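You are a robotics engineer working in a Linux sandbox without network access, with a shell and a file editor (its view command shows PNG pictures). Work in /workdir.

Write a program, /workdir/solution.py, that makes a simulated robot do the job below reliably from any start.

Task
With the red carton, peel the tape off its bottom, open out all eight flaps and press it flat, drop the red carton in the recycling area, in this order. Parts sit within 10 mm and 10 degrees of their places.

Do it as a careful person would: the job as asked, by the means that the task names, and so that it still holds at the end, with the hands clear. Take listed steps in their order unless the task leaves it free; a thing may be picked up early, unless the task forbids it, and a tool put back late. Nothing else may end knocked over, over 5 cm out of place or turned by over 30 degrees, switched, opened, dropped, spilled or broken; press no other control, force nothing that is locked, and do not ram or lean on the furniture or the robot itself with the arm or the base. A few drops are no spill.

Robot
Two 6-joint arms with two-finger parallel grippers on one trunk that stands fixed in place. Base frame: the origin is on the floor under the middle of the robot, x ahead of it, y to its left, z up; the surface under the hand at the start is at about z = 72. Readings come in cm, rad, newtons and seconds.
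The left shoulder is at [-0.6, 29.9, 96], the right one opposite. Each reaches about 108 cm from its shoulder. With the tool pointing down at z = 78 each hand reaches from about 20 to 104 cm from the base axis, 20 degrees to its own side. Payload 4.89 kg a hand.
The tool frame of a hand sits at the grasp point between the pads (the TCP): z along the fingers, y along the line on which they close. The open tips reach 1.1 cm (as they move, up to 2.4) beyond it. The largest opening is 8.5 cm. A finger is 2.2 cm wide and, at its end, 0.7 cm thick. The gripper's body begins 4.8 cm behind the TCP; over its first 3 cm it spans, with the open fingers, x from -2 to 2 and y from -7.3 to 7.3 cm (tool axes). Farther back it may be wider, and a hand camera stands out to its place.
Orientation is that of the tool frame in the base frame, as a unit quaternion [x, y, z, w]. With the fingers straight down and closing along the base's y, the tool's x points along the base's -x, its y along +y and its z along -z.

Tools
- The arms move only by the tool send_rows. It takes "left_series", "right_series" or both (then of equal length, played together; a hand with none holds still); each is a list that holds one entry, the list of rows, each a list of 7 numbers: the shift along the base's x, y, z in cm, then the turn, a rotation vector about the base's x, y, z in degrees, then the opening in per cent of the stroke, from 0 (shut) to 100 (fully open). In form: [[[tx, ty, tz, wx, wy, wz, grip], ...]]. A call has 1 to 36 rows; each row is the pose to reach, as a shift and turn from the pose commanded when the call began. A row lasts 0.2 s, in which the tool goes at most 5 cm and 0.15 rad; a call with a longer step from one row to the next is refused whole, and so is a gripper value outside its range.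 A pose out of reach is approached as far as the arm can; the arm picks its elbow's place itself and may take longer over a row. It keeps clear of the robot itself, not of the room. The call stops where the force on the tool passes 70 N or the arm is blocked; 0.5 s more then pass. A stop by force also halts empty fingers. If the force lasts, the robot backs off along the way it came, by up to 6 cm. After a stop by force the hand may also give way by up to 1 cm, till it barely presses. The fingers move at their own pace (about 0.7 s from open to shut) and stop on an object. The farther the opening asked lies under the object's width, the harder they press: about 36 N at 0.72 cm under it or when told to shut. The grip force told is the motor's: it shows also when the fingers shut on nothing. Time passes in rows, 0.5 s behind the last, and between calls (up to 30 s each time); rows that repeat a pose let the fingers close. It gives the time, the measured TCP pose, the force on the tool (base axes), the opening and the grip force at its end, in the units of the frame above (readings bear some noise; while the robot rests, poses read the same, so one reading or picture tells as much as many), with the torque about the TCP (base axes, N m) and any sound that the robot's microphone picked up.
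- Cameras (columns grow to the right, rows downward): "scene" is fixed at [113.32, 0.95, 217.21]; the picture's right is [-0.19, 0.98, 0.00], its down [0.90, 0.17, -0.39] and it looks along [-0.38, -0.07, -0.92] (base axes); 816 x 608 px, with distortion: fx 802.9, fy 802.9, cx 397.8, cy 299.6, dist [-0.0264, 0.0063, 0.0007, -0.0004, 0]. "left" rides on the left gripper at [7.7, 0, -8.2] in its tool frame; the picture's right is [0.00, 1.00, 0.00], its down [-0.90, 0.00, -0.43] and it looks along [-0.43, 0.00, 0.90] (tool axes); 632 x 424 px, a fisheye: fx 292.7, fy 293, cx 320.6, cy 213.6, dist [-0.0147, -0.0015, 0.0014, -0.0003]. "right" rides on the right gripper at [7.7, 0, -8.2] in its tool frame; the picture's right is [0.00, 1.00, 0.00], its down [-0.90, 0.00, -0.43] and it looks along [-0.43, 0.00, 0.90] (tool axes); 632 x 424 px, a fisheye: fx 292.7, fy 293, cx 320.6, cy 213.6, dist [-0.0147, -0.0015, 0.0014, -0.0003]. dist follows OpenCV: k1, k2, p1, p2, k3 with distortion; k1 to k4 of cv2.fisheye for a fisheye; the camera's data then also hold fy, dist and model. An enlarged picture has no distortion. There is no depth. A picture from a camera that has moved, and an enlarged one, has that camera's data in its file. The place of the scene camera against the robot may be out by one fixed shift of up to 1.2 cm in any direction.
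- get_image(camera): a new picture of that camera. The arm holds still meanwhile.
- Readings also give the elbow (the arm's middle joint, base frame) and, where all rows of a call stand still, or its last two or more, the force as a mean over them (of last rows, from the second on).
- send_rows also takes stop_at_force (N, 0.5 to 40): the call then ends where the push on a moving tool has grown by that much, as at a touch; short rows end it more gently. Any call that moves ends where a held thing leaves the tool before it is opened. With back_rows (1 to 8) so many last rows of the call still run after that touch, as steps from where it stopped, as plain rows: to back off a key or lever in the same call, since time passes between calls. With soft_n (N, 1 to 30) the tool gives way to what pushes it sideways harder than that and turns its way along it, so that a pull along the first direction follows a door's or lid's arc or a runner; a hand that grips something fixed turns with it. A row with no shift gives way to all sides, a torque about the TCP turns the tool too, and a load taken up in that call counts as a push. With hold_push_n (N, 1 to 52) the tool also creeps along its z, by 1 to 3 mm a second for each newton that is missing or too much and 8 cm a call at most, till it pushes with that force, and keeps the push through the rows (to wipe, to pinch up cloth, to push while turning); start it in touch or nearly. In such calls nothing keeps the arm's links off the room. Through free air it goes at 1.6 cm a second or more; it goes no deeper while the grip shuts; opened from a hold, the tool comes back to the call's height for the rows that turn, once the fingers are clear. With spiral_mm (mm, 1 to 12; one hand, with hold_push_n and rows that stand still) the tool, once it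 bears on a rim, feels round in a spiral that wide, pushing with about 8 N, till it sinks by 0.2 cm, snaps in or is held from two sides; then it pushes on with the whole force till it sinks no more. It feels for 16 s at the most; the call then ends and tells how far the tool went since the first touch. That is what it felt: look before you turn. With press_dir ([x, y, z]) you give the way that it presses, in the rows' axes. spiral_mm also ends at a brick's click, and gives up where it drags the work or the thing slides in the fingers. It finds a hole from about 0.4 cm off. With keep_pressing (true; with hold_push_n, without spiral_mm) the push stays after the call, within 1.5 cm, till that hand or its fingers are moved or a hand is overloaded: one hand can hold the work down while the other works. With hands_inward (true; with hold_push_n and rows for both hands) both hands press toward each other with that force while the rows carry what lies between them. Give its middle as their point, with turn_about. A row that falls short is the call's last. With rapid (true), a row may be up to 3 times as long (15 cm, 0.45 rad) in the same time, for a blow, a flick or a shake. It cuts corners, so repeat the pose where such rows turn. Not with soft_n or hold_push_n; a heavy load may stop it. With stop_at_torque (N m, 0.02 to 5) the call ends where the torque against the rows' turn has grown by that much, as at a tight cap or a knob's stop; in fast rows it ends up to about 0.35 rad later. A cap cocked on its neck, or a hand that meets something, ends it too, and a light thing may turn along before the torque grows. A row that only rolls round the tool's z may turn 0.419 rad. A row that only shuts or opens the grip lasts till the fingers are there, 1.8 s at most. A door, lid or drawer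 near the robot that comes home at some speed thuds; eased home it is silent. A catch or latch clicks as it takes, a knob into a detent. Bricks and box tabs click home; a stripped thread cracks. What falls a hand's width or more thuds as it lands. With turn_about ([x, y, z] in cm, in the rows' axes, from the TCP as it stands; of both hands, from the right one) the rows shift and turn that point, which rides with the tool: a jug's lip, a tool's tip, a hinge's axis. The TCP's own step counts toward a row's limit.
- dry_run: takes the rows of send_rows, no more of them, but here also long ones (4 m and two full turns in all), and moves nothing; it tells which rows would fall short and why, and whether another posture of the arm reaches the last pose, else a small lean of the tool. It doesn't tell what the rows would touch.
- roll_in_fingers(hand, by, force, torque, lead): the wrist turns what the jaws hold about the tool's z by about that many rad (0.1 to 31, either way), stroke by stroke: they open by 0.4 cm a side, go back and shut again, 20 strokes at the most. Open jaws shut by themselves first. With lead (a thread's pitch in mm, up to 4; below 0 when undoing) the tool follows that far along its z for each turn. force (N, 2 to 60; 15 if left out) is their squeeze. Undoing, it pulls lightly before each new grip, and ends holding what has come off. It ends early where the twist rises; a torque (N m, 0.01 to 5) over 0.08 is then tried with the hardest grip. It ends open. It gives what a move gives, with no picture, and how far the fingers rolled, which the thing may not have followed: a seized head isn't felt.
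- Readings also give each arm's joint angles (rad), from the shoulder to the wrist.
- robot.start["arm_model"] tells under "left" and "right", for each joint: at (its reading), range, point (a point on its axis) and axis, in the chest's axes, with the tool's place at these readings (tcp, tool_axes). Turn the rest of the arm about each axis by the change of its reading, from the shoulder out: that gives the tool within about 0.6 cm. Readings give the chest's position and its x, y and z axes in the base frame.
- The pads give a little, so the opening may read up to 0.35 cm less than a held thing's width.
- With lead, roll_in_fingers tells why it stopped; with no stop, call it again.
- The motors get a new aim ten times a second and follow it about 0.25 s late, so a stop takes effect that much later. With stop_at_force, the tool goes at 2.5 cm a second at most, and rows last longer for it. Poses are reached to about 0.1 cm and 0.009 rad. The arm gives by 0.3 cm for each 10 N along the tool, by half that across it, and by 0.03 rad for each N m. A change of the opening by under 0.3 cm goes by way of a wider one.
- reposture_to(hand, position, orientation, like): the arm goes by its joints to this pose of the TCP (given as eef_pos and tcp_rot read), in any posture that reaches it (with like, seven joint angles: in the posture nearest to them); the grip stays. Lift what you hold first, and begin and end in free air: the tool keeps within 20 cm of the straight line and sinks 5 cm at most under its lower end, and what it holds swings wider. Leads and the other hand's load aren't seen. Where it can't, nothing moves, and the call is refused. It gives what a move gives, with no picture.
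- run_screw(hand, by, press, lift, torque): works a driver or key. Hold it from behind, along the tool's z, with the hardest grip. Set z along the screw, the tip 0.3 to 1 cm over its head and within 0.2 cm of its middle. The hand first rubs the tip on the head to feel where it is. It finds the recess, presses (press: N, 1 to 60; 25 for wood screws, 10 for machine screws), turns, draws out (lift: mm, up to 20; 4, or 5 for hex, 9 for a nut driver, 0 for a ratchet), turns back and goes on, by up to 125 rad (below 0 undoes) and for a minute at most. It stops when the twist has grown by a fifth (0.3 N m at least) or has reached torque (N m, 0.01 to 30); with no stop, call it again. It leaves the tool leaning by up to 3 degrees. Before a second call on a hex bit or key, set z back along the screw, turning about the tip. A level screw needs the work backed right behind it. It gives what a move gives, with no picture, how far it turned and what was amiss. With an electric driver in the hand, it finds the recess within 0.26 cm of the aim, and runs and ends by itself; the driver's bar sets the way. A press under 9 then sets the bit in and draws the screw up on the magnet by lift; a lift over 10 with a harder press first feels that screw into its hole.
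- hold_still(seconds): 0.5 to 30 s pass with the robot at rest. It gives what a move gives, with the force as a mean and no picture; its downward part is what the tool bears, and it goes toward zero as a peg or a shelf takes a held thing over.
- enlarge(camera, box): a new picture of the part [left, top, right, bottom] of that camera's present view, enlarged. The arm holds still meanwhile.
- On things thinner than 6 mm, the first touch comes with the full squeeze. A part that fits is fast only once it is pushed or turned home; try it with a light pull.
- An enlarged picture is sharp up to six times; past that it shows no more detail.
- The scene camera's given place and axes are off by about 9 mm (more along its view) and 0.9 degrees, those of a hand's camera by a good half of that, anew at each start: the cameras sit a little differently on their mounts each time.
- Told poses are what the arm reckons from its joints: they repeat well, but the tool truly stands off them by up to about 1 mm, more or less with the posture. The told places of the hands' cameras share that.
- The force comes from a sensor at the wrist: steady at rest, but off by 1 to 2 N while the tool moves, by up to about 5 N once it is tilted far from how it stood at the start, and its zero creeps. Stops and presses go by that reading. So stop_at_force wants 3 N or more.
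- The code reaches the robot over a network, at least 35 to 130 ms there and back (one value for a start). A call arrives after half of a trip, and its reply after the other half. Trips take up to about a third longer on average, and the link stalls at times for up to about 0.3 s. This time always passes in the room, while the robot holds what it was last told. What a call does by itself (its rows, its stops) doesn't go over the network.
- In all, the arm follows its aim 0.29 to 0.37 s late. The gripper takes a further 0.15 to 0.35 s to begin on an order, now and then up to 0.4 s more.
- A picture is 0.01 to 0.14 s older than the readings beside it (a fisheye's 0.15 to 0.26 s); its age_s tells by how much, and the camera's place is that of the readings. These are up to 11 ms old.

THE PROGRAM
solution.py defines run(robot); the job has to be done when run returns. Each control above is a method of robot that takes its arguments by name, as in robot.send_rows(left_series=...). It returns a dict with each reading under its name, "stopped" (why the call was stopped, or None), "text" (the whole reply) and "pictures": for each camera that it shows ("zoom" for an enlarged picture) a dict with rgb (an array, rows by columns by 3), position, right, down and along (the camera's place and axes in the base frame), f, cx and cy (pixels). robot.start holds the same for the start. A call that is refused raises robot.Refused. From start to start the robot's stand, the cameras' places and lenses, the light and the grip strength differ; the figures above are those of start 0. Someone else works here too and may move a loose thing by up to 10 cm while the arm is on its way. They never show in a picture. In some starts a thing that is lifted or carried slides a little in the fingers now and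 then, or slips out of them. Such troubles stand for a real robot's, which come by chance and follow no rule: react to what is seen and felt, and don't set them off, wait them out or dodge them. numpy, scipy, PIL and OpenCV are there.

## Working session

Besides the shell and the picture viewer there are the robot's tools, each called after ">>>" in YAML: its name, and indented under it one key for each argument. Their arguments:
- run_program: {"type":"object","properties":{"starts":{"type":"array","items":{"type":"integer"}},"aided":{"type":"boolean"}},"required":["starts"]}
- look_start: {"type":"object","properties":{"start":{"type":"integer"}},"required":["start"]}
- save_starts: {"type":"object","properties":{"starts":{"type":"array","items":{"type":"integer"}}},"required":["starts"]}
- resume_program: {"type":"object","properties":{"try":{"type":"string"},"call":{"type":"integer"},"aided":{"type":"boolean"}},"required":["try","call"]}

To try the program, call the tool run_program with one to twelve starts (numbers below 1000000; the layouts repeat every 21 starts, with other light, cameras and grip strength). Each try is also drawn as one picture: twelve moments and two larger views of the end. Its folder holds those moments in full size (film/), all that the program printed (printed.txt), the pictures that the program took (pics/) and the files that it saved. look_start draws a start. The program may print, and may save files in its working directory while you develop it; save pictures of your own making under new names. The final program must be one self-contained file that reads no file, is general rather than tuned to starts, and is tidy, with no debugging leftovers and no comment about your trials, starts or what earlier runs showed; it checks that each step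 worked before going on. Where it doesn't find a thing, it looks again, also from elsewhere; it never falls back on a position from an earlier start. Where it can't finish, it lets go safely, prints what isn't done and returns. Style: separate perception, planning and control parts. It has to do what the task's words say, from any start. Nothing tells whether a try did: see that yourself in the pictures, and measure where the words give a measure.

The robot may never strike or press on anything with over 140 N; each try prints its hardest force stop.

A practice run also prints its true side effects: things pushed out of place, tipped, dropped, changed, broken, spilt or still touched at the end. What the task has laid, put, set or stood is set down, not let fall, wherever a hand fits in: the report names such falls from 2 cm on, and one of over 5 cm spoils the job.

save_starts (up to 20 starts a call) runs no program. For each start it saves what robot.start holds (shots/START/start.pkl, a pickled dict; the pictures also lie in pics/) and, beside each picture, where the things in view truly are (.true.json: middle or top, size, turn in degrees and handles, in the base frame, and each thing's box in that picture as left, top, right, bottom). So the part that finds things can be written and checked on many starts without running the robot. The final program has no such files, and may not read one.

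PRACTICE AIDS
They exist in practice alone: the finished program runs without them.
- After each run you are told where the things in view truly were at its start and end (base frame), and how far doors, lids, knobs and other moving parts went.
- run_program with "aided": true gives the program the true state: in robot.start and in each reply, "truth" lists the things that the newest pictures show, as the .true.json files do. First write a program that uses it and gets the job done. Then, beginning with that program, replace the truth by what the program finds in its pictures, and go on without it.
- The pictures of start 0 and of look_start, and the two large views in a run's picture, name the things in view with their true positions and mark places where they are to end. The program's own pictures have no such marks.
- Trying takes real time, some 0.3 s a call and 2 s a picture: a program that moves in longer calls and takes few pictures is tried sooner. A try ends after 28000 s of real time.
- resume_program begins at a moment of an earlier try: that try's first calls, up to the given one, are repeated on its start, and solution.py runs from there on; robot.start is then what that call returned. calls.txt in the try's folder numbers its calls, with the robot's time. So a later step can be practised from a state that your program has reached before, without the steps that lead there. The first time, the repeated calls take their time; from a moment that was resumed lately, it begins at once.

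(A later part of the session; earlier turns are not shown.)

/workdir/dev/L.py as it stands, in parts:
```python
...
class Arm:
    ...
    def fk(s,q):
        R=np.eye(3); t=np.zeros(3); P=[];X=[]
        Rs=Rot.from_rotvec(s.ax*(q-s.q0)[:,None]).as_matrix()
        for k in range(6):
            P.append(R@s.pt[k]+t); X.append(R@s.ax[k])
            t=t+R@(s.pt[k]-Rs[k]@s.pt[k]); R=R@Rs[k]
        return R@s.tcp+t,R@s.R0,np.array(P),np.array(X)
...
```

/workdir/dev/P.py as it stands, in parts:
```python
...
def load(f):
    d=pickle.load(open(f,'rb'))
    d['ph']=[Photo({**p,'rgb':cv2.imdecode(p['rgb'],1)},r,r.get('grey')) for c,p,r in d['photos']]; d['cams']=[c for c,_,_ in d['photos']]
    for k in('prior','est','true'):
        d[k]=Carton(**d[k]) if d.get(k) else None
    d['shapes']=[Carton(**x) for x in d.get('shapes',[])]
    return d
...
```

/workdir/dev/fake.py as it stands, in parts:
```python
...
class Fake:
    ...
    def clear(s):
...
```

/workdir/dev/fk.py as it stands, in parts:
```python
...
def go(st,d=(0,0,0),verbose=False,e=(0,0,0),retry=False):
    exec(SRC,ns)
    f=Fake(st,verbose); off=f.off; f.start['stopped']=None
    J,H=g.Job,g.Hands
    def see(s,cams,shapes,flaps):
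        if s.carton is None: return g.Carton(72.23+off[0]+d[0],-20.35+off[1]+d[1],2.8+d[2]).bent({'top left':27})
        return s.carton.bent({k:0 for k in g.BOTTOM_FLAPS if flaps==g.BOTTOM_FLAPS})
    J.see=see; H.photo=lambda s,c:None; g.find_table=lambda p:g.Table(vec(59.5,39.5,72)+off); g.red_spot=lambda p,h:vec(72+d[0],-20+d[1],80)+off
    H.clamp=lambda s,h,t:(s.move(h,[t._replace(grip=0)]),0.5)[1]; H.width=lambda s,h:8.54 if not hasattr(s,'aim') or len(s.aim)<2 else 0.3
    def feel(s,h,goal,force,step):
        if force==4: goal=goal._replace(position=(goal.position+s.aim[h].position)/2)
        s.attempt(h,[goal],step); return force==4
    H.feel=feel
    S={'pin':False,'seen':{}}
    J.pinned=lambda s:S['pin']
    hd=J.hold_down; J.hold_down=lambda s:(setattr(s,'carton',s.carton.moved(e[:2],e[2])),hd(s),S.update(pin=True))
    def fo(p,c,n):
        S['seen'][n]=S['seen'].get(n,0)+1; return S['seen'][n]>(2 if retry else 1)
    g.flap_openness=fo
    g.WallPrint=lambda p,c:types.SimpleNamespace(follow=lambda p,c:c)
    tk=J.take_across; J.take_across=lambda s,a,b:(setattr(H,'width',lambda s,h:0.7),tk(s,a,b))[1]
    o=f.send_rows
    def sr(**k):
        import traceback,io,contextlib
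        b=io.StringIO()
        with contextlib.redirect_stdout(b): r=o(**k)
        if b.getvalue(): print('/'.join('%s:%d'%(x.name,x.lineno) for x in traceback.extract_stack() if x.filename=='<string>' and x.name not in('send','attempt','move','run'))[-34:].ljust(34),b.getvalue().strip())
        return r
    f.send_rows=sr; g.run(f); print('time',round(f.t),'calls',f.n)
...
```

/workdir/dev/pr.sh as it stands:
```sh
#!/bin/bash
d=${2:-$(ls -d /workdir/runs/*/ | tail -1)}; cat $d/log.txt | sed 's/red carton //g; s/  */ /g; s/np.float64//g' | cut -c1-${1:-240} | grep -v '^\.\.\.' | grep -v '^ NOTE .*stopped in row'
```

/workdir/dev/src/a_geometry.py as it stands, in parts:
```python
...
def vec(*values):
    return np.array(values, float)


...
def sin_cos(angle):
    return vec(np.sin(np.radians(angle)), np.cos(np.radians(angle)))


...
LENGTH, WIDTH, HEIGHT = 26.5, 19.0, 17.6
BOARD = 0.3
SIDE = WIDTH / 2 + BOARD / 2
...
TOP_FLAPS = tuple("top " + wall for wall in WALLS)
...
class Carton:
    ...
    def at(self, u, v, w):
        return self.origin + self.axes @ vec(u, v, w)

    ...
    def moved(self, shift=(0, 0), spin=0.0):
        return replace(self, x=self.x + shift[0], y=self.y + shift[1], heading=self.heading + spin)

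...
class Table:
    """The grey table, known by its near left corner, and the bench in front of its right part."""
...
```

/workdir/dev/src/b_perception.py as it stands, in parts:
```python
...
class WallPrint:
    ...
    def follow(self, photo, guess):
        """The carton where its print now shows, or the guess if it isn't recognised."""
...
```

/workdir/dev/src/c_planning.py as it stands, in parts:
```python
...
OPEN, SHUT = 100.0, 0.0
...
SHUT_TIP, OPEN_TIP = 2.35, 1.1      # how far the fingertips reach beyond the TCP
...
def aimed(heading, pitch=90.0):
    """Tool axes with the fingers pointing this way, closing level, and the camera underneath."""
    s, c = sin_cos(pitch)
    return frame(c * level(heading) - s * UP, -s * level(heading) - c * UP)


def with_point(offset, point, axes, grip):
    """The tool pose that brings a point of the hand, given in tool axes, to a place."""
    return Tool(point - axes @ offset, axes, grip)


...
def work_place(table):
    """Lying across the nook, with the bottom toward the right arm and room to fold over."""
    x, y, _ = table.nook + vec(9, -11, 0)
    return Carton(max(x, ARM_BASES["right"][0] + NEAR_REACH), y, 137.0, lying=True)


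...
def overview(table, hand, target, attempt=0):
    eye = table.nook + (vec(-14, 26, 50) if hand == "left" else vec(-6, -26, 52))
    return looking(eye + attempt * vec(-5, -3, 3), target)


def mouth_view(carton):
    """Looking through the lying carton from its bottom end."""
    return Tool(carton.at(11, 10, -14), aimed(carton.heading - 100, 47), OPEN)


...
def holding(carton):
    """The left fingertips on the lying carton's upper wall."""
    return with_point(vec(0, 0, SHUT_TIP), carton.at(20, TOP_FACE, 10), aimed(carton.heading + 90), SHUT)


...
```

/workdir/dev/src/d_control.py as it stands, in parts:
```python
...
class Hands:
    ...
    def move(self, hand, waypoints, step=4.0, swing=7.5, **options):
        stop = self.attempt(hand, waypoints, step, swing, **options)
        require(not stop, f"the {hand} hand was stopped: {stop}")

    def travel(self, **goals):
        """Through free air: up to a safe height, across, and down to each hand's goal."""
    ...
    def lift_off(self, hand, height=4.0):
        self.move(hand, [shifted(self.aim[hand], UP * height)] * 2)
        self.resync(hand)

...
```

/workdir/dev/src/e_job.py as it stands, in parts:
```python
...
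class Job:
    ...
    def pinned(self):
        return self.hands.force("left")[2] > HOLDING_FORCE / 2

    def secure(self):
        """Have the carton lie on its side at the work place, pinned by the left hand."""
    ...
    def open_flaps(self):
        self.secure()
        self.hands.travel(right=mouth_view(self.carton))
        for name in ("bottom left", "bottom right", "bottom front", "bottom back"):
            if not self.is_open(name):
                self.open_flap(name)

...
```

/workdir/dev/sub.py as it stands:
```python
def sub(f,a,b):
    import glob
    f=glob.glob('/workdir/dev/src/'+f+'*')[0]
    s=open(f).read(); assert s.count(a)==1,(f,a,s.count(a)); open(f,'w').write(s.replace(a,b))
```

```bash
cd /workdir/dev; for r in 045_start20 045_start15 045_start21 045_start22; do echo == $r; ./pr.sh 150 /workdir/runs/$r | grep -E 'after square|pinch_tab|follow|flap bottom' | cut -c1-128 | awk 'NR<=7 || /flap/ || NR%6==0'; done
```

```text
== 045_start20
## after square_up model (72.01,-18.34,136.8)L sh0 true (71.86,-18.45,137.0)L sh-0 tilt0 z72.0 Tb-30 Tl-20 Br90 Bb90 Bl90 tape [
48 t88 peel_tape/pinch_tab r[55.65 -6.2 82.06] F[-1.4 -0.6 0. ] w3.80 g0 
49 t89 peel_tape/pinch_tab r[58.51 -8.89 82.09] F[-1.6 -0.7 -0.3] w3.80 g0 
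50 t96 peel_tape/pinch_tab r[58.15 -9.97 82.06] F[-0.8 -0.6 -0.2] w0.75 g0 
51 t98 peel_tape/pinch_tab/clamp r[ 58.1 -10.12 82.15] F[-4.4 -1.1 0.8] w0.03 g17 
## follow 0.15s like 0.999 (72.01,-18.34,136.8)L sh0 -> (72.01,-18.34,136.8)L sh0 true (71.80,-18.40,137.0)L sh-0
## follow 0.25s like 0.999 (72.01,-18.34,136.8)L sh0 -> (72.21,-18.60,136.9)L sh0 true (71.89,-18.58,137.0)L sh-1
## see07 flap bottom left -0.97 (71.89,-18.58,137.0)L sh-1 Tf-54 Tr47 Tb-29 Tl-14 Bf94 Br84 Bb94 Bl84
## see08 flap bottom left 0.74 (71.89,-18.58,137.0)L sh-1 Tf-54 Tr47 Tb-29 Tl-7 Bf94 Br78 Bb97 Bl-4
## see09 flap bottom right -0.94 (71.89,-18.58,137.0)L sh-1 Tf-54 Tr47 Tb-29 Tl-7 Bf94 Br78 Bb97 Bl-4
## see10 flap bottom right 0.78 (71.89,-18.58,137.0)L sh-1 Tf-54 Tr46 Tb-29 Tl1 Bf94 Br9 Bb99 Bl-4
## see11 flap bottom front -0.79 (71.89,-18.58,137.0)L sh-1 Tf-54 Tr46 Tb-29 Tl2 Bf94 Br10 Bb99 Bl-3
## see12 flap bottom front 0.91 (71.89,-18.48,137.0)L sh-1 Tf-54 Tr46 Tb-29 Tl6 Bf-6 Br7 Bb99 Bl-5
## see13 flap bottom back -0.91 (71.89,-18.48,137.0)L sh-1 Tf-54 Tr46 Tb-29 Tl6 Bf-5 Br7 Bb99 Bl-5
## see14 flap bottom back 0.98 (71.89,-18.48,137.0)L sh-1 Tf-54 Tr46 Tb-29 Tl10 Bf-5 Br4 Bb-5 Bl-5
== 045_start15
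## after square_up model (74.34,-18.44,137.1)L sh0 true (74.10,-18.40,137.0)L sh-0 tilt0 z72.0 Tf-56 Tb-30 Tl-17 Br90 Bb90 Bl90 
48 t91 peel_tape/pinch_tab r[57.93 -6.35 82.1 ] F[0.2 0.4 0.8] w3.81 g0 
49 t93 peel_tape/pinch_tab r[60.84 -8.98 82.06] F[-0.4 0.3 -0.2] w3.81 g0 
50 t99 peel_tape/pinch_tab r[ 60.45 -10.09 82.12] F[-0.5 0.9 0. ] w0.83 g0 
51 t101 peel_tape/pinch_tab/clamp r[ 60.31 -10.24 82.11] F[-6.4 0. 1.3] w0.03 g12 
## follow 0.15s like 0.998 (74.34,-18.44,137.1)L sh0 -> (74.34,-18.44,137.1)L sh0 true (74.10,-18.40,137.0)L sh-0
## follow 0.31s like 0.999 (74.34,-18.44,137.1)L sh0 -> (74.50,-18.68,137.3)L sh0 true (74.17,-18.57,137.4)L sh-1
## see07 flap bottom left -0.89 (74.17,-18.57,137.4)L sh-1 Tf-55 Tr48 Tb-29 Tl8 Bf92 Br84 Bb91 Bl84
## see08 flap bottom left 0.58 (74.16,-18.56,137.4)L sh-0 Tf-55 Tr48 Tb-29 Tl12 Bf92 Br79 Bb91 Bl-3
## see09 flap bottom right -0.35 (74.17,-18.57,137.4)L sh-1 Tf-55 Tr48 Tb-29 Tl12 Bf92 Br79 Bb91 Bl-3
## see10 flap bottom right 0.74 (74.17,-18.57,137.4)L sh-1 Tf-55 Tr47 Tb-29 Tl15 Bf92 Br11 Bb101 Bl-3
## see11 flap bottom front -0.71 (74.17,-18.57,137.4)L sh-1 Tf-55 Tr47 Tb-29 Tl15 Bf92 Br12 Bb101 Bl-3
## see12 flap bottom front 0.91 (74.16,-18.56,137.4)L sh-0 Tf-55 Tr47 Tb-29 Tl16 Bf-5 Br5 Bb100 Bl-4
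## see13 flap bottom back -0.73 (74.17,-18.57,137.4)L sh-1 Tf-55 Tr47 Tb-29 Tl16 Bf-5 Br6 Bb100 Bl-4
## see14 flap bottom back 0.88 (74.16,-18.56,137.4)L sh-0 Tf-55 Tr46 Tb-29 Tl17 Bf-5 Br4 Bb-5 Bl-4
== 045_start21
## after square_up model (68.84,-18.38,137.0)L sh0 true (68.60,-18.40,137.0)L sh-0 tilt0 z72.0 Tf-55 Tb-30 Tl-20 Br90 Bb90 Bl90 
48 t92 peel_tape/pinch_tab r[52.49 -6.27 82.06] F[-0.6 -0.4 1.6] w3.81 g0 
49 t94 peel_tape/pinch_tab r[55.35 -8.89 82.07] F[-0.7 0.2 1.4] w3.81 g0 
50 t100 peel_tape/pinch_tab r[ 54.95 -10.05 82.06] F[-1.1 0.9 1.2] w0.71 g0 
51 t102 peel_tape/pinch_tab/clamp r[ 54.85 -10.18 82.11] F[-4.7 -0.3 2.2] w0.03 g13 
## follow 0.14s like 0.999 (68.84,-18.38,137.0)L sh0 -> (68.84,-18.38,137.0)L sh0 true (68.60,-18.40,137.0)L sh-0
## follow 0.24s like 0.999 (68.84,-18.38,137.0)L sh0 -> (69.04,-18.64,137.1)L sh0 true (68.69,-18.58,137.0)L sh-1
## see07 flap bottom left -0.74 (68.69,-18.58,137.0)L sh-1 Tf-54 Tr47 Tb-29 Tl3 Bf93 Br84 Bb92 Bl84
## see08 flap bottom left 0.61 (68.69,-18.58,137.0)L sh-1 Tf-54 Tr47 Tb-29 Tl8 Bf93 Br75 Bb92 Bl-4
## see09 flap bottom right -0.83 (68.69,-18.58,137.0)L sh-1 Tf-54 Tr47 Tb-29 Tl9 Bf93 Br75 Bb92 Bl-4
## see10 flap bottom right 0.79 (68.70,-18.59,137.0)L sh-1 Tf-54 Tr46 Tb-29 Tl13 Bf92 Br9 Bb93 Bl-3
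## see11 flap bottom front -0.70 (68.69,-18.58,137.0)L sh-1 Tf-54 Tr46 Tb-29 Tl13 Bf92 Br10 Bb93 Bl-3
## see12 flap bottom front 0.94 (68.69,-18.58,137.0)L sh-1 Tf-54 Tr46 Tb-29 Tl15 Bf-5 Br4 Bb93 Bl-4
## see13 flap bottom back -0.66 (68.69,-18.58,137.0)L sh-1 Tf-54 Tr46 Tb-29 Tl15 Bf-5 Br5 Bb93 Bl-4
## see14 flap bottom back 0.98 (68.69,-18.58,137.0)L sh-1 Tf-54 Tr46 Tb-29 Tl16 Bf-5 Br4 Bb-5 Bl-4
== 045_start22
## after square_up model (66.21,-7.96,136.9)L sh0 true (66.00,-8.00,137.0)L sh-0 tilt0 z72.0 Tf-55 Tb-29 Tl-19 Br90 Bb90 Bl90 ta
48 t92 peel_tape/pinch_tab r[49.79 4.2 82.13] F[0.4 0.3 0.5] w3.82 g0 
49 t94 peel_tape/pinch_tab r[52.67 1.51 82.13] F[0.3 1.2 0.9] w3.82 g0 
50 t99 peel_tape/pinch_tab r[52.31 0.36 82.17] F[-0.4 1.1 0.7] w0.72 g0 
51 t101 peel_tape/pinch_tab/clamp r[52.24 0.23 82.12] F[-3.8 0.1 0.7] w0.04 g24 
## follow 0.16s like 0.999 (66.21,-7.96,136.9)L sh0 -> (66.21,-7.96,136.9)L sh0 true (66.00,-8.00,137.0)L sh-0
## follow 0.28s like 0.999 (66.21,-7.96,136.9)L sh0 -> (66.35,-8.16,137.2)L sh0 true (66.06,-8.26,137.0)L sh-0
## see07 flap bottom left -0.70 (66.06,-8.26,137.0)L sh-0 Tf-54 Tr47 Tb-29 Tl3 Bf93 Br84 Bb93 Bl84
## see08 flap bottom left 0.52 (66.16,-8.26,137.0)L sh-0 Tf-54 Tr47 Tb-29 Tl8 Bf93 Br84 Bb96 Bl-4
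## see09 flap bottom right -0.92 (66.16,-8.26,137.0)L sh-0 Tf-54 Tr47 Tb-29 Tl8 Bf93 Br84 Bb96 Bl-4
## see10 flap bottom right 0.60 (66.16,-8.16,137.0)L sh-0 Tf-54 Tr46 Tb-29 Tl12 Bf93 Br12 Bb96 Bl-3
## see11 flap bottom front -0.65 (66.16,-8.16,137.0)L sh-0 Tf-54 Tr46 Tb-29 Tl12 Bf93 Br12 Bb96 Bl-3
## see12 flap bottom front 0.87 (66.15,-8.15,137.0)L sh-0 Tf-54 Tr46 Tb-29 Tl14 Bf-5 Br8 Bb96 Bl-4
## see13 flap bottom back -0.56 (66.15,-8.15,137.0)L sh-0 Tf-54 Tr46 Tb-29 Tl15 Bf-5 Br8 Bb96 Bl-4
## see14 flap bottom back 0.98 (66.15,-8.15,137.0)L sh-0 Tf-54 Tr45 Tb-29 Tl16 Bf-5 Br5 Bb-5 Bl-4
```

```bash
cd /workdir/dev; python3 - <<'EOF'
import json
for t in json.load(open('/workdir/shots/2/pics/000_scene.true.json'))['things']:
    if 'recycl' in t['name'] or t['name']=='red carton': print(t)
EOF
./pr.sh 140 /workdir/runs/045_start20 | sed -n '/flap bottom back 0.9/,$p' | head -90; cat fake.py | head -60
```

```text
{'name': 'red carton', 'centre': [64.0, -21.0, 80.8], 'size': [19.0, 0.3, 16.5], 'yaw': -87.0, 'tilt': 0, 'foot_top_z': [72.5, 89.1], 'box': [295, 234, 394, 274]}
{'name': 'recycling area', 'top': [93.5, 12.0, 72.0], 'size': [52.0, 50.0], 'yaw': -90.0}
## see14 flap bottom back 0.98 (71.89,-18.48,137.0)L sh-1 Tf-54 Tr46 Tb-29 Tl10 Bf-5 Br4 Bb-5 Bl-5
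126 t230 fold_flat/travel r[ 54.76 -33.65 123.9 ] F[-0.7 0.7 0.3] w8.47 g0 
127 t232 fold_flat/push l[ 67.22 -12.96 93.97] F[-1. -0.2 11.4] w0.00 g15 
128 t239 fold_flat l[56.54 -2.87 86.44] F[-0.2 0.2 -0.4] w0.00 g20 
129 t241 fold_flat l[56.56 -2.89 94.46] F[-0.4 1. -0.5] w0.00 g20 
130 t245 fold_flat/locate/travel l[ 54.74 8.88 118.02] F[1.6 0.7 0.7] w8.47 g0 r[ 61.79 -25.71 117.51] F[-0.2 0.8 -0.5] w8.47 g0 
## see15 fold_flat/locate 0.2s fit0.96 est (66.27,-13.36,136.9)L sh88 Tf-42
## after fold_flat model (66.27,-13.36,136.9)L sh88 true None tilt0 z0.0 tape None None
135 t247 press_flat/locate/travel l[ 54.47 8.86 117.93] F[1.1 1.6 1. ] w8.47 g0 r[ 61.27 -25.42 117.5 ] F[-1.1 0. -0.2] w8.47 g0 
## see16 press_flat/locate 0.2s fit0.95 est (66.39,-13.24,137.6)L sh88 Tf-45
138 t250 press_flat/travel r[ 76.53 -18.12 90.37] F[-0.3 -0.1 0.3] w0.00 g19 
139 t252 press_flat r[ 83.19 -10.81 79.15] F[-0.9 -0.5 0.1] w0.00 g19 
140 t253 press_flat/land r[ 83.55 -10.39 79.22] F[-0.7 -0.4 -0.1] w0.00 g19 
141 t255 press_flat/land/feel r[ 83.55 -10.37 75.47] F[-0.2 -0.2 0.8] w0.00 g19 
142 t257 press_flat/land/push r[ 83.57 -10.37 75.25] F[-7.7 -2.5 24.5] w0.00 g16 
143 t258 press_flat r[ 83.55 -10.38 77.88] F[-0.5 -0.3 -0.8] w0.00 g19 
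144 t260 press_flat/land r[75.16 -3.34 79.29] F[-0.1 -0.6 -0.3] w0.00 g19 
145 t262 press_flat/land/feel r[75.19 -3.36 75.59] F[-0.7 -0.1 0.4] w0.00 g19 
146 t264 press_flat/land/push r[75.2 -3.35 75.4 ] F[-8.6 -2.9 25.5] w0.00 g15 
147 t265 press_flat r[75.19 -3.35 78.17] F[-0.2 0. -0.9] w0.00 g19 
148 t266 press_flat/land r[ 63.94 -11.07 79.22] F[-0.6 -0.4 -0.4] w0.00 g18 
149 t268 press_flat/land/feel r[ 63.85 -11.03 75.53] F[-1.3 -0.4 0. ] w0.00 g19 
150 t270 press_flat/land/push r[ 63.88 -11.05 75.47] F[-7.5 -3.8 24.7] w0.00 g15 
151 t271 press_flat r[ 63.91 -11.06 78.35] F[ 0.1 0.1 -0.5] w0.00 g19 
152 t273 press_flat/land r[ 77.29 -23.15 79.31] F[-0.7 0.2 -0.2] w0.00 g19 
153 t275 press_flat/land/feel r[ 77.27 -23.17 75.55] F[-0.5 0. 0.3] w0.00 g19 
154 t277 press_flat/land/push r[ 77.27 -23.15 75.19] F[-8.6 -2.1 25.2] w0.00 g16 
155 t278 press_flat r[ 77.26 -23.16 78.04] F[-0.3 0.1 -0.7] w0.00 g19 
156 t280 press_flat/land r[ 65.05 -30.64 79.27] F[-0.8 0.3 -0.7] w0.00 g18 
157 t282 press_flat/land/feel r[ 65.06 -30.64 75.51] F[-0.7 -0.7 -0.1] w0.00 g19 
158 t284 press_flat/land/push r[ 65.06 -30.62 75.24] F[-7.5 -1. 24.4] w0.00 g15 
159 t285 press_flat r[ 65.01 -30.63 78.15] F[-0.3 0.1 -0.2] w0.00 g19 
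160 t286 press_flat/land r[ 56.19 -22.62 79.24] F[ 0.2 0.3 -0.4] w0.00 g18 
161 t288 press_flat/land/feel r[ 56.2 -22.61 75.6 ] F[-0.5 0. 0.2] w0.00 g19 
162 t290 press_flat/land/push r[ 56.19 -22.63 75.39] F[-6.8 -1.4 24.4] w0.00 g15 
163 t291 press_flat r[ 56.21 -22.64 78.48] F[-0.6 -0.5 -0.1] w0.00 g19 
## after press_flat model (66.39,-13.24,137.6)L sh88 true (66.34,-13.13,136.2)L sh88 tilt0 z71.9 Tf-0 Tr0 Tb-0 Tl0 Bf-0 Br0 Bl0 tape None No
166 t295 put_away/bring/locate/travel l[ 54.55 8.85 117.86] F[1.3 2.1 1.2] w8.47 g0 r[ 61.25 -25.42 117.53] F[-0.2 0.4 -0.6] w8.53 g0 
## see17 put_away/bring/locate 0.1s fit0.96 est (66.27,-13.24,137.3)L sh88 
169 t298 put_away/bring/slide/travel r[ 66.27 -13.19 85.95] F[-0.6 -0.4 0. ] w8.53 g0 
## see18 put_away/bring/slide/still_there 0.1s fit0.96 est (66.15,-13.12,136.9)L sh88 
## true (66.34,-13.13,136.2)L sh88 tilt0 z71.9 Tf-0 Tr0 Tl0 Bf-0 Br0 Bl0 err -0.20 0.01 0.7
172 t299 put_away/bring/slide/land r[ 66.24 -13.25 78. ] F[-0.1 0.3 0.2] w8.53 g0 
173 t302 put_away/bring/slide/land/feel r[ 66.23 -13.26 74.27] F[-0.5 -0.5 0.5] w8.53 g0 
174 t303 put_away/bring/slide/land/push r[ 66.24 -13.29 74.17] F[-3.6 -1.4 12.3] w8.55 g0 
175 t306 put_away/bring/slide r[ 71.82 -17.03 74.14] F[-4.7 3.2 12.6] w8.55 g1 
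176 t307 put_away/bring/slide r[ 71.9 -17.25 77.58] F[ 0.1 -0.4 -0.4] w8.53 g0 
## after slide model (71.85,-17.28,132.0)L sh88 true (71.83,-16.87,131.3)L sh88 tilt0 z71.9 Tf-1 Tr1 Tl0 Bf-0 Br0 Bl-0 tape None None
179 t310 put_away/bring/locate/travel l[ 55.29 9.03 118.7 ] F[1.1 2.1 0.9] w8.47 g0 r[ 63.52 -26.88 117.48] F[-0.8 0.5 0.3] w8.53 g0 
## see19 put_away/bring/locate 0.1s fit0.95 est (71.85,-16.98,132.4)L sh88 
182 t313 put_away/carry/travel l[ 57.76 3.48 111.66] F[0.1 0.4 0.5] w0.00 g16 
183 t314 put_away/carry l[ 57.76 3.48 111.68] F[-0.3 0.4 -0.3] w0.00 g17 
184 t318 put_away/carry l[ 57.74 1.52 107.64] F[1.8 1.8 1.9] w0.00 g17 
185 t322 put_away/carry l[53.66 2.88 72.77] F[2. 2.8 2.3] w5.08 g0 
## see20 put_away/carry/still_there 0.1s fit0.98 est (72.55,-17.28,131.2)L sh88 
## true (71.83,-16.87,131.3)L sh88 tilt0 z71.9 Tf-1 Tr1 Tb-0 Tl0 Bf-0 Br0 Bb-0 Bl-0 err 0.72 -0.41 -0.2
188 t326 put_away/carry/feel l[57.7 -1.52 72.74] F[2.3 2.8 1.9] w5.08 g0 
189 t327 put_away/carry/take_across l[57.7 -1.52 72.76] F[2. 2.8 1.6] w2.55 g0 
190 t330 put_away/carry/take_across/clamp l[57.7 -1.52 72.75] F[1.5 2.5 1.6] w0.67 g25 
191 t331 put_away/carry/take_across l[57.71 -1.51 76.75] F[ 2.2 1.8 -0.5] w0.67 g25 
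192 t335 put_away/carry/take_across l[59.34 11.12 76.7 ] F[ 0.6 1. -2.4] w0.67 g25 
193 t337 put_away/carry/take_across l[59.41 11.13 72.85] F[1.3 2.3 0.7] w0.67 g25 
194 t339 put_away/carry l[59.4 11.13 72.9 ] F[0.3 2. 1. ] w8.53 g0 
195 t344 put_away/carry l[ 56.36 8.12 106.92] F[0.6 1.4 0.2] w8.53 g0 
196 t348 put_away/carry l[ 48. 8.11 110.03] F[0. 1.5 0.1] w8.53 g0 
## after carry model (80.38,11.12,180.0)L sh88 true (80.30,11.31,178.9)L sh88 tilt0 z72.0 Bb-0 Bl0 tape None None
199 t350 push_home/bring/locate/travel l[ 59.57 15.89 117.19] F[-0.1 1.5 0.7] w8.53 g0 r[ 62.51 -24.07 121.48] F[-0.8 0.2 -0.8] w8.53 g0 
## see21 push_home/bring/locate 0.1s fit0.94 est (80.08,11.12,179.1)L sh88 
202 t354 push_home/bring/slide/travel l[70.02 8.34 86.03] F[-1.2 0.9 0.4] w8.53 g0 
## see22 push_home/bring/slide/still_there 0.1s fit0.96 est (80.20,11.12,180.0)L sh88 
## true (80.31,11.29,178.9)L sh88 tilt0 z71.9 Tf-1 Tr1 Tl0 Bf-0 Br0 Bb-0 Bl0 err -0.11 -0.16 1.1
205 t355 push_home/bring/slide/land l[70.05 8.3 77.99] F[-0.1 0.6 -0.7] w8.53 g0 
206 t357 push_home/bring/slide/land/feel l[69.99 8.25 74.28] F[ 0.1 1. -0.5] w8.53 g0 
207 t359 push_home/bring/slide/land/push l[70.03 8.24 73.98] F[-3.6 0.3 12.3] w8.55 g0 
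208 t362 push_home/bring/slide l[82.05 8.11 73.99] F[-5.1 2.7 12.5] w8.55 g1 
209 t363 push_home/bring/slide l[82.14 8.15 77.37] F[ 0.2 0.7 -0.7] w8.53 g0 
## after slide model (92.12,11.12,180.0)L sh88 true (92.31,11.29,178.9)L sh88 tilt0 z71.9 Tf-1 Tb-0 Tl0 Bf-0 Br0 Bb-0 Bl-0 tape None None
212 t367 push_home/bring/locate/travel l[ 60.26 16.45 118.85] F[1.2 1.4 1.1] w8.53 g0 r[ 64.35 -25.06 122.13] F[-1.4 1. 0.6] w8.53 g0 
## see23 push_home/bring/locate 0.1s fit0.93 est (92.12,10.82,179.1)L sh88 
The lies flat in the recycling area.
from L import *
def seg_d(a,b,c,d):
    t=np.linspace(0,1,12)[:,None]; P=a+(b-a)*t; v=d-c
    s=np.clip((P-c)@v/max(v@v,1e-9),0,1)[:,None]
    return np.linalg.norm(P-c-s*v,axis=1).min()
def caps(arm,q):
    p,R,P,X=arm.fk(q); z=R[:,2]; y=R[:,1]; x=R[:,0]; C=p-24.2*z
    o=unit(P[4]-P[3]); e=unit(C-P[4])
    return {'upper':(P[1],P[2]+13.1*o,5.5),'elbow':(P[2]+2*o,P[2]+14*o,6),'fore':(P[2],P[3],4.2),'w1':(P[3]-2*o,P[4],4.5),'w2':(P[4]-e,C,4.5),
      'w3':(C-2*z,p-11*z,4.3),'body':(p-7*z-4.3*y,p-7*z+4.3*y,2.2),'fing':(p-5*z,p+1.3*z,1.1),'cam':(p+7.7*x-8.2*z,p+8.7*x-10.5*z,2.3)}
class Refused(Exception): pass
class Fake:
    Refused=Refused
    def __init__(s,start,verbose=True):
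        s.start=pickle.load(open(f'/workdir/shots/{start}/start.pkl','rb')); s.verbose=verbose
        T={}
        for c in ['scene','left','right']:
            for t in json.load(open(f'/workdir/shots/{start}/pics/000_{c}.true.json'))['things']: T[t['name']]=t
        s.start['truth']=list(T.values()); s.off=A(*T['recycling area']['top'])-A(88.5,12,72)
        s.arm={h:Arm(s.start['arm_model'][h]) for h in('left','right')}; s.q={h:s.arm[h].q0.copy() for h in s.arm}
        s.cmd={h:(A(*s.start[h+'_eef_pos']),Rot.from_quat(s.start[h+'_tcp_rot']).as_matrix()) for h in s.arm}; s.t=0; s.n=0; s.g={h:100 for h in s.arm}
    def at(s,spec):
        for h,(p,R) in spec.items():
            s.q[h],e=s.arm[h].follow(p,R,s.q[h]); s.cmd[h]=(p,R)
        s.start=s.rep(); return s
    def rep(s):
        r=dict(s.start); r['text']=''; r['time']=s.t; r['truth']=None
        for h in s.arm:
            p,R,_,_=s.arm[h].fk(s.q[h]); r[h+'_eef_pos']=list(p); r[h+'_tcp_rot']=list(Rot.from_matrix(R).as_quat()); r[h+'_gripper_width']=s.g[h]*0.085
            r[h+'_joint angles']=list(np.insert(s.q[h],2,0))
        return r
    def clear(s):
        K={h:caps(s.arm[h],s.q[h]) for h in s.arm}; o=s.off; out={}
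        out['arms']=min((seg_d(a[0],a[1],b[0],b[1])-a[2]-b[2],i+'/'+j) for i,a in K['left'].items() for j,b in K['right'].items())
        out['pole']=min((min(np.linalg.norm(P-np.clip(P,A(59.5,37.5,0)+o,A(120,42,250)+o)) for P in np.linspace(a[0],a[1],14))-a[2],i) for i,a in K['left'].items())
        for h in K:
            out[h[0]+'tab']=min((min(np.linalg.norm(P-np.clip(P,lo+o,hi+o)) for P in np.linspace(a[0],a[1],5) for lo,hi in((A(40,-150,40),A(60,-7,72)),(A(60,-150,40),A(113,38,72))))-a[2],i) for i,a in K[h].items() if i!='fing')
            out[h[0]+'self']=min((seg_d(K[h][i][0],K[h][i][1],K[h][j][0],K[h][j][1])-K[h][i][2]-K[h][j][2],i+'/'+j) for i in('fore','upper') for j in('w3','body','cam'))
            lo,hi=A(-20,-55,70),A(17.5,55,80)
            out[h[0]+'plate']=min((min(np.linalg.norm(P-np.clip(P,lo,hi)) for P in np.linspace(a[0],a[1],6))-a[2],i) for i,a in K[h].items() if i not in('upper','elbow'))
            lo,hi=A(86,-120,72)+o,A(113,-36,100)+o
            out[h[0]+'box']=min((min(np.linalg.norm(P-np.clip(P,lo,hi)) for P in np.linspace(a[0],a[1],5))-a[2],i) for i,a in K[h].items())
        return out
    def send_rows(s,left_series=None,right_series=None,**kw):
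        S={h:v[0] for h,v in(('left',left_series),('right',right_series)) if v}; s.n+=1
        mel=0; n=len(next(iter(S.values()))); worst={}; err={h:0 for h in S}; dq={h:0 for h in S}; sing={h:9 for h in S}; new={}
        for k in range(n):
            for h in S:
                r=np.array(S[h][k]); p=s.cmd[h][0]+r[:3]; R=Rot.from_rotvec(np.radians(r[3:6])).as_matrix()@s.cmd[h][1]
                q,e=s.arm[h].follow(p,R,s.q[h]); dq[h]=max(dq[h],np.abs(q-s.q[h]).max()); s.q[h]=q; err[h]=max(err[h],e); new[h]=(p,R); s.g[h]=r[6]
                sing[h]=min(sing[h],abs(np.sin(q[4]))); mel=max(mel,np.degrees(q[2]))
            if k%2==0 or k==n-1:
                for a,v in s.clear().items(): worst[a]=min(worst.get(a,(999,'')),v)
        s.cmd.update(new); s.t+=0.2*n+0.6
        bad=any(e>2e-3 for e in err.values()) or any(v[0]<2.4 for v in worst.values()) or mel>155 or any(v>0.4 for v in dq.values()) or any(v<0.25 for v in sing.values())
        if s.verbose or bad:
            print("  !!" if bad else "    ","call",s.n,"el%.0f"%mel,*['%s q%s err%.3f dq%.2f s%.2f'%(h[0],np.round(np.degrees(s.q[h])).astype(int),err[h],dq[h],sing[h]) for h in S],*['%s=%.0f(%s)'%(a,*v) for a,v in worst.items() if v[0]<6])
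        return s.rep()
    def reposture_to(s,hand,position,orientation,like=None):
        R=Rot.from_quat(orientation).as_matrix(); q0=s.q[hand] if like is None else np.array(like)[[0,1,3,4,5,6]]
```

```bash
cd /workdir/dev; cat > ed.py <<'EOF'
from sub import sub
sub('c', '''# ---- folding, pressing and carrying
''', '''# ---- the top flaps

def at_top_end(carton, out, v, pitch):
    """The shut left fingertips at this height, this far beyond the lying carton's top end."""
    point = carton.at(14, v, HEIGHT - BOARD + out)
    return with_point(vec(0, 0, SHUT_TIP), point, aimed(carton.heading + 130, pitch), SHUT)


def top_end_view(carton):
    return at_top_end(carton, 15, 7, 55)


def top_flaps_stroke(carton):
    """In between the top side flaps, up to bend the upper one out, and down to lay the lower one flat."""
    way = [at_top_end(carton, 11, 0.5, 38), at_top_end(carton, 5, 0.5, 35)]
    way += [at_top_end(carton, 6 * c, SIDE - 1 - 6 * s, 35) for s, c in map(sin_cos, (30, 0, -25, -50, -10))]
    way += [at_top_end(carton, 3.5, 0, 40)]
    for angle in np.linspace(60, 0, 6):
        s, c = sin_cos(angle)
        way.append(at_top_end(carton, 7 * c - s, 7 * s + c - SIDE, np.interp(angle, (10, 60), (56, 42))))
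    return way + way[-1:] * 3 + [at_top_end(carton, 11, -4, 55), top_end_view(carton)]


# ---- folding, pressing and carrying
''')
sub('e', '''    # ---- flattening

    def fold_flat(self):
        if not self.pinned():
            self.open_flaps()
        hands, carton = self.hands, self.carton
''', '''    def open_top(self):
        """The top end flaps stand out as it is; the side flaps lean in."""
        hands = self.hands
        self.secure()
        self.follow()
        hands.travel(right=overview(self.table, "right", self.carton.middle, 2))
        hands.lift_off("left", 8)
        hands.travel(left=top_end_view(self.carton))
        for _ in range(2):
            self.carton = self.see(("left", "right"), (), TOP_FLAPS) or self.carton
            hands.move("left", top_flaps_stroke(self.carton), 2.0)
        self.carton = self.see(("left", "right"), (), TOP_FLAPS) or self.carton

    # ---- flattening

    def fold_flat(self):
        self.secure()
        hands, carton = self.hands, self.carton
''')
sub('e', '''def open_flaps(self)''', '''def open_bottom(self)''')
sub('e', '''job.open_flaps,
''', '''job.open_bottom,
             "opening the top flaps": job.open_top,
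''')
EOF
python3 ed.py; sed -i 's/hd=J.hold_down;/ot=J.open_top; J.open_top=lambda s:(ot(s),S.update(pin=False)); hd=J.hold_down;/' fk.py; python3 fk.py 0 1 2 2>&1 | cut -c1-200
```

```text
START 0
sist:1328/open_top:1239/travel:927 !! call 90 el65 l q[ 10  55  50 110  55 -82] err0.000 dq0.09 s0.82 pole=-3(w1)
persist:1328/open_top:1242         !! call 91 el70 l q[ 13  61  61 129  56 -77] err0.000 dq0.08 s0.58 pole=-0(fore) ltab=3(cam)
persist:1328/open_top:1242         !! call 92 el60 l q[ 10  55  50 110  55 -82] err0.000 dq0.05 s0.82 pole=1(fore)
persist:1328/open_top:1242         !! call 93 el70 l q[ 13  61  61 129  56 -77] err0.000 dq0.08 s0.58 pole=-0(fore) ltab=3(cam)
persist:1328/open_top:1242         !! call 94 el60 l q[ 10  55  50 110  55 -82] err0.000 dq0.05 s0.82 pole=1(fore)
secure:1051/locate:1020/travel:927 !! call 95 el101 l q[ 11  -8 101 116  68 -42] err0.000 dq0.16 s0.82 r q[ -1   3  85  95  82 -46] err0.000 dq0.07 s0.98 pole=-4(w1)
     call 142 reposture [  19.   17.   81.  -41.  -70. -111.] err0.000
     call 152 reposture [24.  4. 92. 96. 90. 24.] err0.000
The red carton lies flat in the recycling area.
time 360 calls 160
START 1
sist:1328/open_top:1239/travel:927 !! call 90 el65 l q[  3  47  65 111  55 -90] err0.000 dq0.10 s0.82 pole=1(w1)
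persist:1328/open_top:1242         !! call 91 el84 l q[  6  53  75 131  56 -86] err0.000 dq0.07 s0.57 pole=1(w1) ltab=3(cam)
persist:1328/open_top:1242         !! call 93 el84 l q[  6  53  75 131  56 -86] err0.000 dq0.07 s0.57 pole=1(w1) ltab=3(cam)
secure:1051/locate:1020/travel:927 !! call 95 el110 l q[ -3 -21 110 106  63 -55] err0.000 dq0.17 s0.82 r q[ 10   0  89 100  84 -30] err0.000 dq0.07 s0.99 pole=-0(w1)
     call 142 reposture [   7.    4.   97.  -42.  -62. -122.] err0.000
     call 152 reposture [ 12.  -4. 100.  96.  90.  12.] err0.000
The red carton lies flat in the recycling area.
time 361 calls 160
START 2
sist:1328/open_top:1239/travel:927 !! call 90 el64 l q[  9  65  31 100  55 -83] err0.000 dq0.15 s0.82 pole=-4(w1)
persist:1328/open_top:1242         !! call 91 el58 l q[ 13  68  46 120  56 -78] err0.000 dq0.11 s0.58 pole=-0(w1) ltab=3(cam)
persist:1328/open_top:1242         !! call 92 el45 l q[  9  65  31 100  55 -83] err0.000 dq0.05 s0.82 pole=1(fore)
persist:1328/open_top:1242         !! call 93 el58 l q[ 13  68  46 120  56 -78] err0.000 dq0.11 s0.58 pole=-0(w1) ltab=3(cam)
persist:1328/open_top:1242         !! call 94 el45 l q[  9  65  31 100  55 -83] err0.000 dq0.05 s0.82 pole=1(fore)
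secure:1051/locate:1020/travel:927 !! call 95 el95 l q[ 10  -2  95 116  67 -43] err0.000 dq0.16 s0.82 r q[ -1   9  78  95  82 -46] err0.000 dq0.07 s0.98 pole=-4(w1)
     call 142 reposture [  17.   23.   73.  -44.  -69. -113.] err0.000
     call 152 reposture [24.  4. 92. 96. 90. 24.] err0.000
The red carton lies flat in the recycling area.
time 360 calls 160
```

```bash
cd /workdir/dev; cat > scan.py <<'EOF'
import fk, numpy as np
from fake import Fake
g=fk.g; vec=g.vec
def test(st,u,slant,p0,p1,d):
    f=FK[st]; T=g.Table(vec(59.5,39.5,72)+f.off); c=g.work_place(T).moved(d[:2],d[2])
    def at(out,v,p): return g.with_point(vec(0,0,g.SHUT_TIP),c.at(u,v,17.3+out),g.aimed(c.heading+90+slant,p),0)
    way=[g.holding(c),at(12,14,70),at(12,4,p0),at(5,2,p0),at(4,13,p0),at(3.5,-1,p0),at(7,-8.6,p1),at(11,-4,p1)]
    q=f.arm['left'].q0.copy(); worst={}; err=0; el=999; s=9
    for i,t in enumerate(way):
        q,e=f.arm['left'].follow(t.position,t.axes,q); f.q['left']=q
        if i==0: continue
        err=max(err,e); el=min(el,np.degrees(q[2])); s=min(s,abs(np.sin(q[4])))
        for a,v in f.clear().items():
            if a in('pole','ltab','lself'): worst[a]=min(worst.get(a,(999,'')),v)
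    return err,el,s,worst
FK={st:Fake(st,False) for st in (0,1,2)}
for p0,p1 in((40,55),(50,58),(58,60)):
  for u in (9,14,19):
    for slant in (-15,0,15):
        R=[test(st,u,slant,p0,p1,(1.5,1.5,0)) for st in (0,1,2)]
        print(p0,u,slant,' | '.join('e%.2f el%3.0f s%.1f pole%3.0f%s self%2.0f'%(r[0],r[1],r[2],*r[3]['pole'],r[3]['lself'][0]) for r in R))
EOF
python3 scan.py
```

```text
40 9 -15 e3.10 el  2 s0.7 pole  3fore self 4 | e2.98 el  2 s0.8 pole  7fore self 4 | e3.17 el  2 s0.7 pole  4fore self 4
40 9 0 e3.15 el  2 s0.6 pole  1fore self 4 | e2.91 el  2 s0.7 pole  5w1 self 3 | e3.21 el  2 s0.6 pole  1fore self 4
40 9 15 e3.20 el  2 s0.5 pole -1fore self 4 | e0.00 el 10 s0.7 pole  4w1 self 7 | e3.25 el  2 s0.5 pole -1w1 self 4
40 14 -15 e3.02 el  2 s0.8 pole  2fore self 4 | e2.75 el  2 s0.8 pole  7fore self 4 | e3.10 el  2 s0.8 pole  2fore self 4
40 14 0 e3.08 el  2 s0.7 pole -1fore self 4 | e2.86 el  2 s0.7 pole  3w1 self 4 | e3.14 el  2 s0.7 pole  0w1 self 4
40 14 15 e0.55 el  3 s0.7 pole -1fore self 7 | e0.00 el 38 s0.7 pole  1w1 self 7 | e3.19 el  2 s0.6 pole -3w1 self 4
40 19 -15 e2.80 el  2 s0.8 pole  1fore self 4 | e2.72 el  2 s0.8 pole  4w1 self 4 | e3.04 el  2 s0.8 pole  1fore self 4
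40 19 0 e0.98 el  2 s0.8 pole -1fore self 7 | e0.00 el 29 s0.8 pole  1w1 self 7 | e3.06 el  2 s0.7 pole -3w1 self 4
40 19 15 e0.00 el 35 s0.7 pole -3w1 self 7 | e0.00 el 52 s0.7 pole -2w1 self 7 | e0.26 el  2 s0.7 pole -3w1 self 7
50 9 -15 e3.10 el  2 s0.8 pole  4fore self 4 | e2.98 el  2 s0.8 pole  8fore self 4 | e3.17 el  2 s0.8 pole  5fore self 4
50 9 0 e3.15 el  2 s0.7 pole  2fore self 4 | e2.94 el  2 s0.8 pole  6fore self 3 | e3.21 el  2 s0.7 pole  3fore self 4
50 9 15 e3.20 el  2 s0.7 pole  0fore self 4 | e0.00 el 11 s0.8 pole  6fore self 7 | e3.25 el  2 s0.6 pole  1fore self 4
50 14 -15 e3.02 el  2 s0.8 pole  2fore self 4 | e2.79 el  2 s0.9 pole  8fore self 5 | e3.10 el  2 s0.8 pole  3fore self 4
50 14 0 e3.08 el  2 s0.7 pole  0fore self 4 | e0.00 el 16 s0.8 pole  6fore self 7 | e3.14 el  2 s0.7 pole  1fore self 4
50 14 15 e0.55 el  3 s0.8 pole  1fore self 7 | e0.00 el 39 s0.8 pole  4w1 self 7 | e3.19 el  2 s0.7 pole -2w1 self 4
50 19 -15 e2.84 el  2 s0.8 pole  2fore self 4 | e0.00 el 16 s0.9 pole  6fore self 7 | e3.04 el  2 s0.8 pole  2fore self 4
50 19 0 e0.00 el 11 s0.8 pole  0fore self 7 | e0.00 el 40 s0.9 pole  3w1 self 7 | e3.06 el  2 s0.8 pole -1w1 self 4
50 19 15 e0.00 el 35 s0.8 pole -1fore self 7 | e0.00 el 54 s0.8 pole  1w1 self 7 | e0.07 el  2 s0.8 pole -1fore self 7
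58 9 -15 e3.10 el  2 s0.9 pole  5fore self 5 | e2.98 el  2 s0.9 pole  9fore self 5 | e3.17 el  2 s0.8 pole  5fore self 4
58 9 0 e3.15 el  2 s0.8 pole  4fore self 4 | e2.95 el  2 s0.8 pole  7fore self 3 | e3.21 el  2 s0.8 pole  4fore self 4
58 9 15 e3.20 el  2 s0.7 pole  2fore self 4 | e0.00 el 11 s0.9 pole  8fore self 7 | e3.25 el  2 s0.7 pole  2fore self 4
58 14 -15 e3.02 el  2 s0.9 pole  3fore self 5 | e0.44 el  2 s0.9 pole  9fore self 7 | e3.10 el  2 s0.9 pole  4fore self 5
58 14 0 e3.08 el  2 s0.8 pole  1fore self 4 | e0.00 el 26 s0.9 pole  7fore self 7 | e3.14 el  2 s0.8 pole  2fore self 4
58 14 15 e0.55 el  3 s0.9 pole  3fore self 7 | e0.00 el 39 s0.9 pole  6w1 self 7 | e3.19 el  2 s0.8 pole  0fore self 4
58 19 -15 e2.86 el  2 s0.9 pole  3fore self 5 | e0.00 el 33 s0.9 pole  7fore self 7 | e3.04 el  2 s0.9 pole  3fore self 5
58 19 0 e0.00 el 19 s0.9 pole  2fore self 7 | e0.00 el 46 s0.9 pole  5w1 self 7 | e3.06 el  2 s0.8 pole  0w1 self 4
58 19 15 e0.00 el 35 s0.9 pole  1fore self 7 | e0.00 el 54 s0.9 pole  3w1 self 7 | e0.07 el  2 s0.9 pole  1fore self 7
```

```bash
cd /workdir/dev; cat > scan.py <<'EOF'
import fk, numpy as np
from fake import Fake
g=fk.g; vec=g.vec
def test(st,u,slant,p0,p1,d):
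    f=FK[st]; T=g.Table(vec(59.5,39.5,72)+f.off); c=g.work_place(T).moved(d[:2],d[2])
    def at(out,v,p): return g.with_point(vec(0,0,g.SHUT_TIP),c.at(u,v,17.3+out),g.aimed(c.heading+90+slant,p),0)
    way=[g.mouth_view(c),g.overview(T,'right',c.middle,2),at(12,14,70),at(12,4,p0),at(5,2,p0),at(4,13,p0),at(3.5,-1,p0),at(7,-8.6,p1),at(11,-4,p1)]
    f.q['left'],e=f.arm['left'].follow(vec(35,45,115),g.aimed(0),f.arm['left'].q0.copy())
    q=f.arm['right'].q0.copy(); worst={}; err=0; el=999; s=9
    for i,t in enumerate(way):
        q,e=f.arm['right'].follow(t.position,t.axes,q); f.q['right']=q
        if i<2: continue
        err=max(err,e); el=min(el,np.degrees(q[2])); s=min(s,abs(np.sin(q[4])))
        for a,v in f.clear().items():
            if a in('arms','rtab','rself'): worst[a]=min(worst.get(a,(999,'')),v)
    return err,el,s,worst
FK={st:Fake(st,False) for st in (0,1,2)}
for p0,p1 in((45,55),(58,60),(68,68)):
  for u in (20,24):
    for slant in (20,40,60,80):
        R=[test(st,u,slant,p0,p1,(1.5,1.5,0)) for st in (0,1,2)]
        print(p0,u,slant,' | '.join('e%.2f el%3.0f s%.1f arms%3.0f self%2.0f'%(r[0],r[1],r[2],r[3]['arms'][0],r[3]['rself'][0]) for r in R))
EOF
python3 scan.py
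```

```text
45 20 20 e3.01 el  2 s0.9 arms 36 self-0 | e3.04 el  2 s0.9 arms 33 self 1 | e3.08 el  2 s0.8 arms 37 self-0
45 20 40 e3.06 el  2 s0.7 arms 34 self-2 | e3.10 el  2 s0.8 arms 31 self-2 | e3.15 el  2 s0.7 arms 35 self-3
45 20 60 e0.20 el  2 s0.7 arms 29 self 5 | e3.16 el  2 s0.6 arms 29 self-4 | e3.21 el  2 s0.6 arms 34 self-4
45 20 80 e0.00 el 31 s0.7 arms 29 self 5 | e0.46 el  2 s0.7 arms 24 self 5 | e0.57 el  4 s0.7 arms 30 self 5
45 24 20 e2.99 el  2 s0.9 arms 35 self 0 | e3.02 el  2 s0.9 arms 31 self 1 | e3.06 el  2 s0.9 arms 36 self-0
45 24 40 e3.04 el  2 s0.7 arms 32 self-2 | e3.08 el  2 s0.8 arms 29 self-1 | e3.12 el  2 s0.7 arms 33 self-2
45 24 60 e0.13 el  2 s0.7 arms 28 self 5 | e3.15 el  2 s0.7 arms 28 self-3 | e3.19 el  2 s0.6 arms 32 self-4
45 24 80 e0.00 el 34 s0.7 arms 27 self 5 | e0.14 el  2 s0.7 arms 20 self 5 | e0.02 el  2 s0.7 arms 29 self 5
58 20 20 e3.01 el  2 s0.9 arms 37 self 1 | e3.04 el  2 s0.9 arms 34 self 1 | e3.08 el  2 s0.9 arms 38 self 1
58 20 40 e3.06 el  2 s0.8 arms 35 self-1 | e3.10 el  2 s0.9 arms 32 self-0 | e3.15 el  2 s0.8 arms 36 self-1
58 20 60 e0.04 el  2 s0.9 arms 31 self 6 | e3.16 el  2 s0.8 arms 31 self-2 | e3.21 el  2 s0.8 arms 35 self-2
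58 20 80 e0.00 el 31 s0.8 arms 31 self 6 | e0.46 el  2 s0.8 arms 27 self 6 | e0.57 el  4 s0.9 arms 32 self 6
58 24 20 e2.99 el  2 s0.9 arms 36 self 1 | e3.02 el  2 s0.9 arms 32 self 2 | e3.06 el  2 s0.9 arms 37 self 1
58 24 40 e3.04 el  2 s0.8 arms 34 self-0 | e3.08 el  2 s0.9 arms 31 self 0 | e3.12 el  2 s0.8 arms 35 self-0
58 24 60 e0.00 el  7 s0.9 arms 30 self 6 | e3.15 el  2 s0.8 arms 30 self-1 | e3.19 el  2 s0.8 arms 34 self-2
58 24 80 e0.00 el 34 s0.8 arms 29 self 6 | e0.14 el  2 s0.8 arms 24 self 6 | e0.02 el  2 s0.8 arms 31 self 6
68 20 20 e3.01 el  2 s0.9 arms 39 self 2 | e3.04 el  2 s1.0 arms 35 self 2 | e3.08 el  2 s0.9 arms 39 self 2
68 20 40 e3.06 el  2 s0.9 arms 37 self 1 | e3.10 el  2 s0.9 arms 33 self 1 | e3.15 el  2 s0.9 arms 38 self 1
68 20 60 e0.04 el  2 s0.9 arms 33 self 7 | e3.16 el  2 s0.9 arms 32 self 1 | e3.21 el  2 s0.9 arms 37 self 0
68 20 80 e0.00 el 31 s0.9 arms 33 self 7 | e0.46 el  2 s0.9 arms 29 self 7 | e0.57 el  4 s0.9 arms 34 self 7
68 24 20 e2.99 el  2 s1.0 arms 37 self 2 | e3.02 el  2 s1.0 arms 33 self 2 | e3.06 el  2 s0.9 arms 38 self 2
68 24 40 e3.04 el  2 s0.9 arms 35 self 1 | e3.08 el  2 s0.9 arms 32 self 2 | e3.12 el  2 s0.9 arms 37 self 1
68 24 60 e0.00 el  7 s0.9 arms 32 self 7 | e3.15 el  2 s0.9 arms 31 self 1 | e3.19 el  2 s0.9 arms 36 self 0
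68 24 80 e0.00 el 34 s0.9 arms 31 self 7 | e0.14 el  2 s0.9 arms 27 self 7 | e0.02 el  2 s0.9 arms 33 self 7
```

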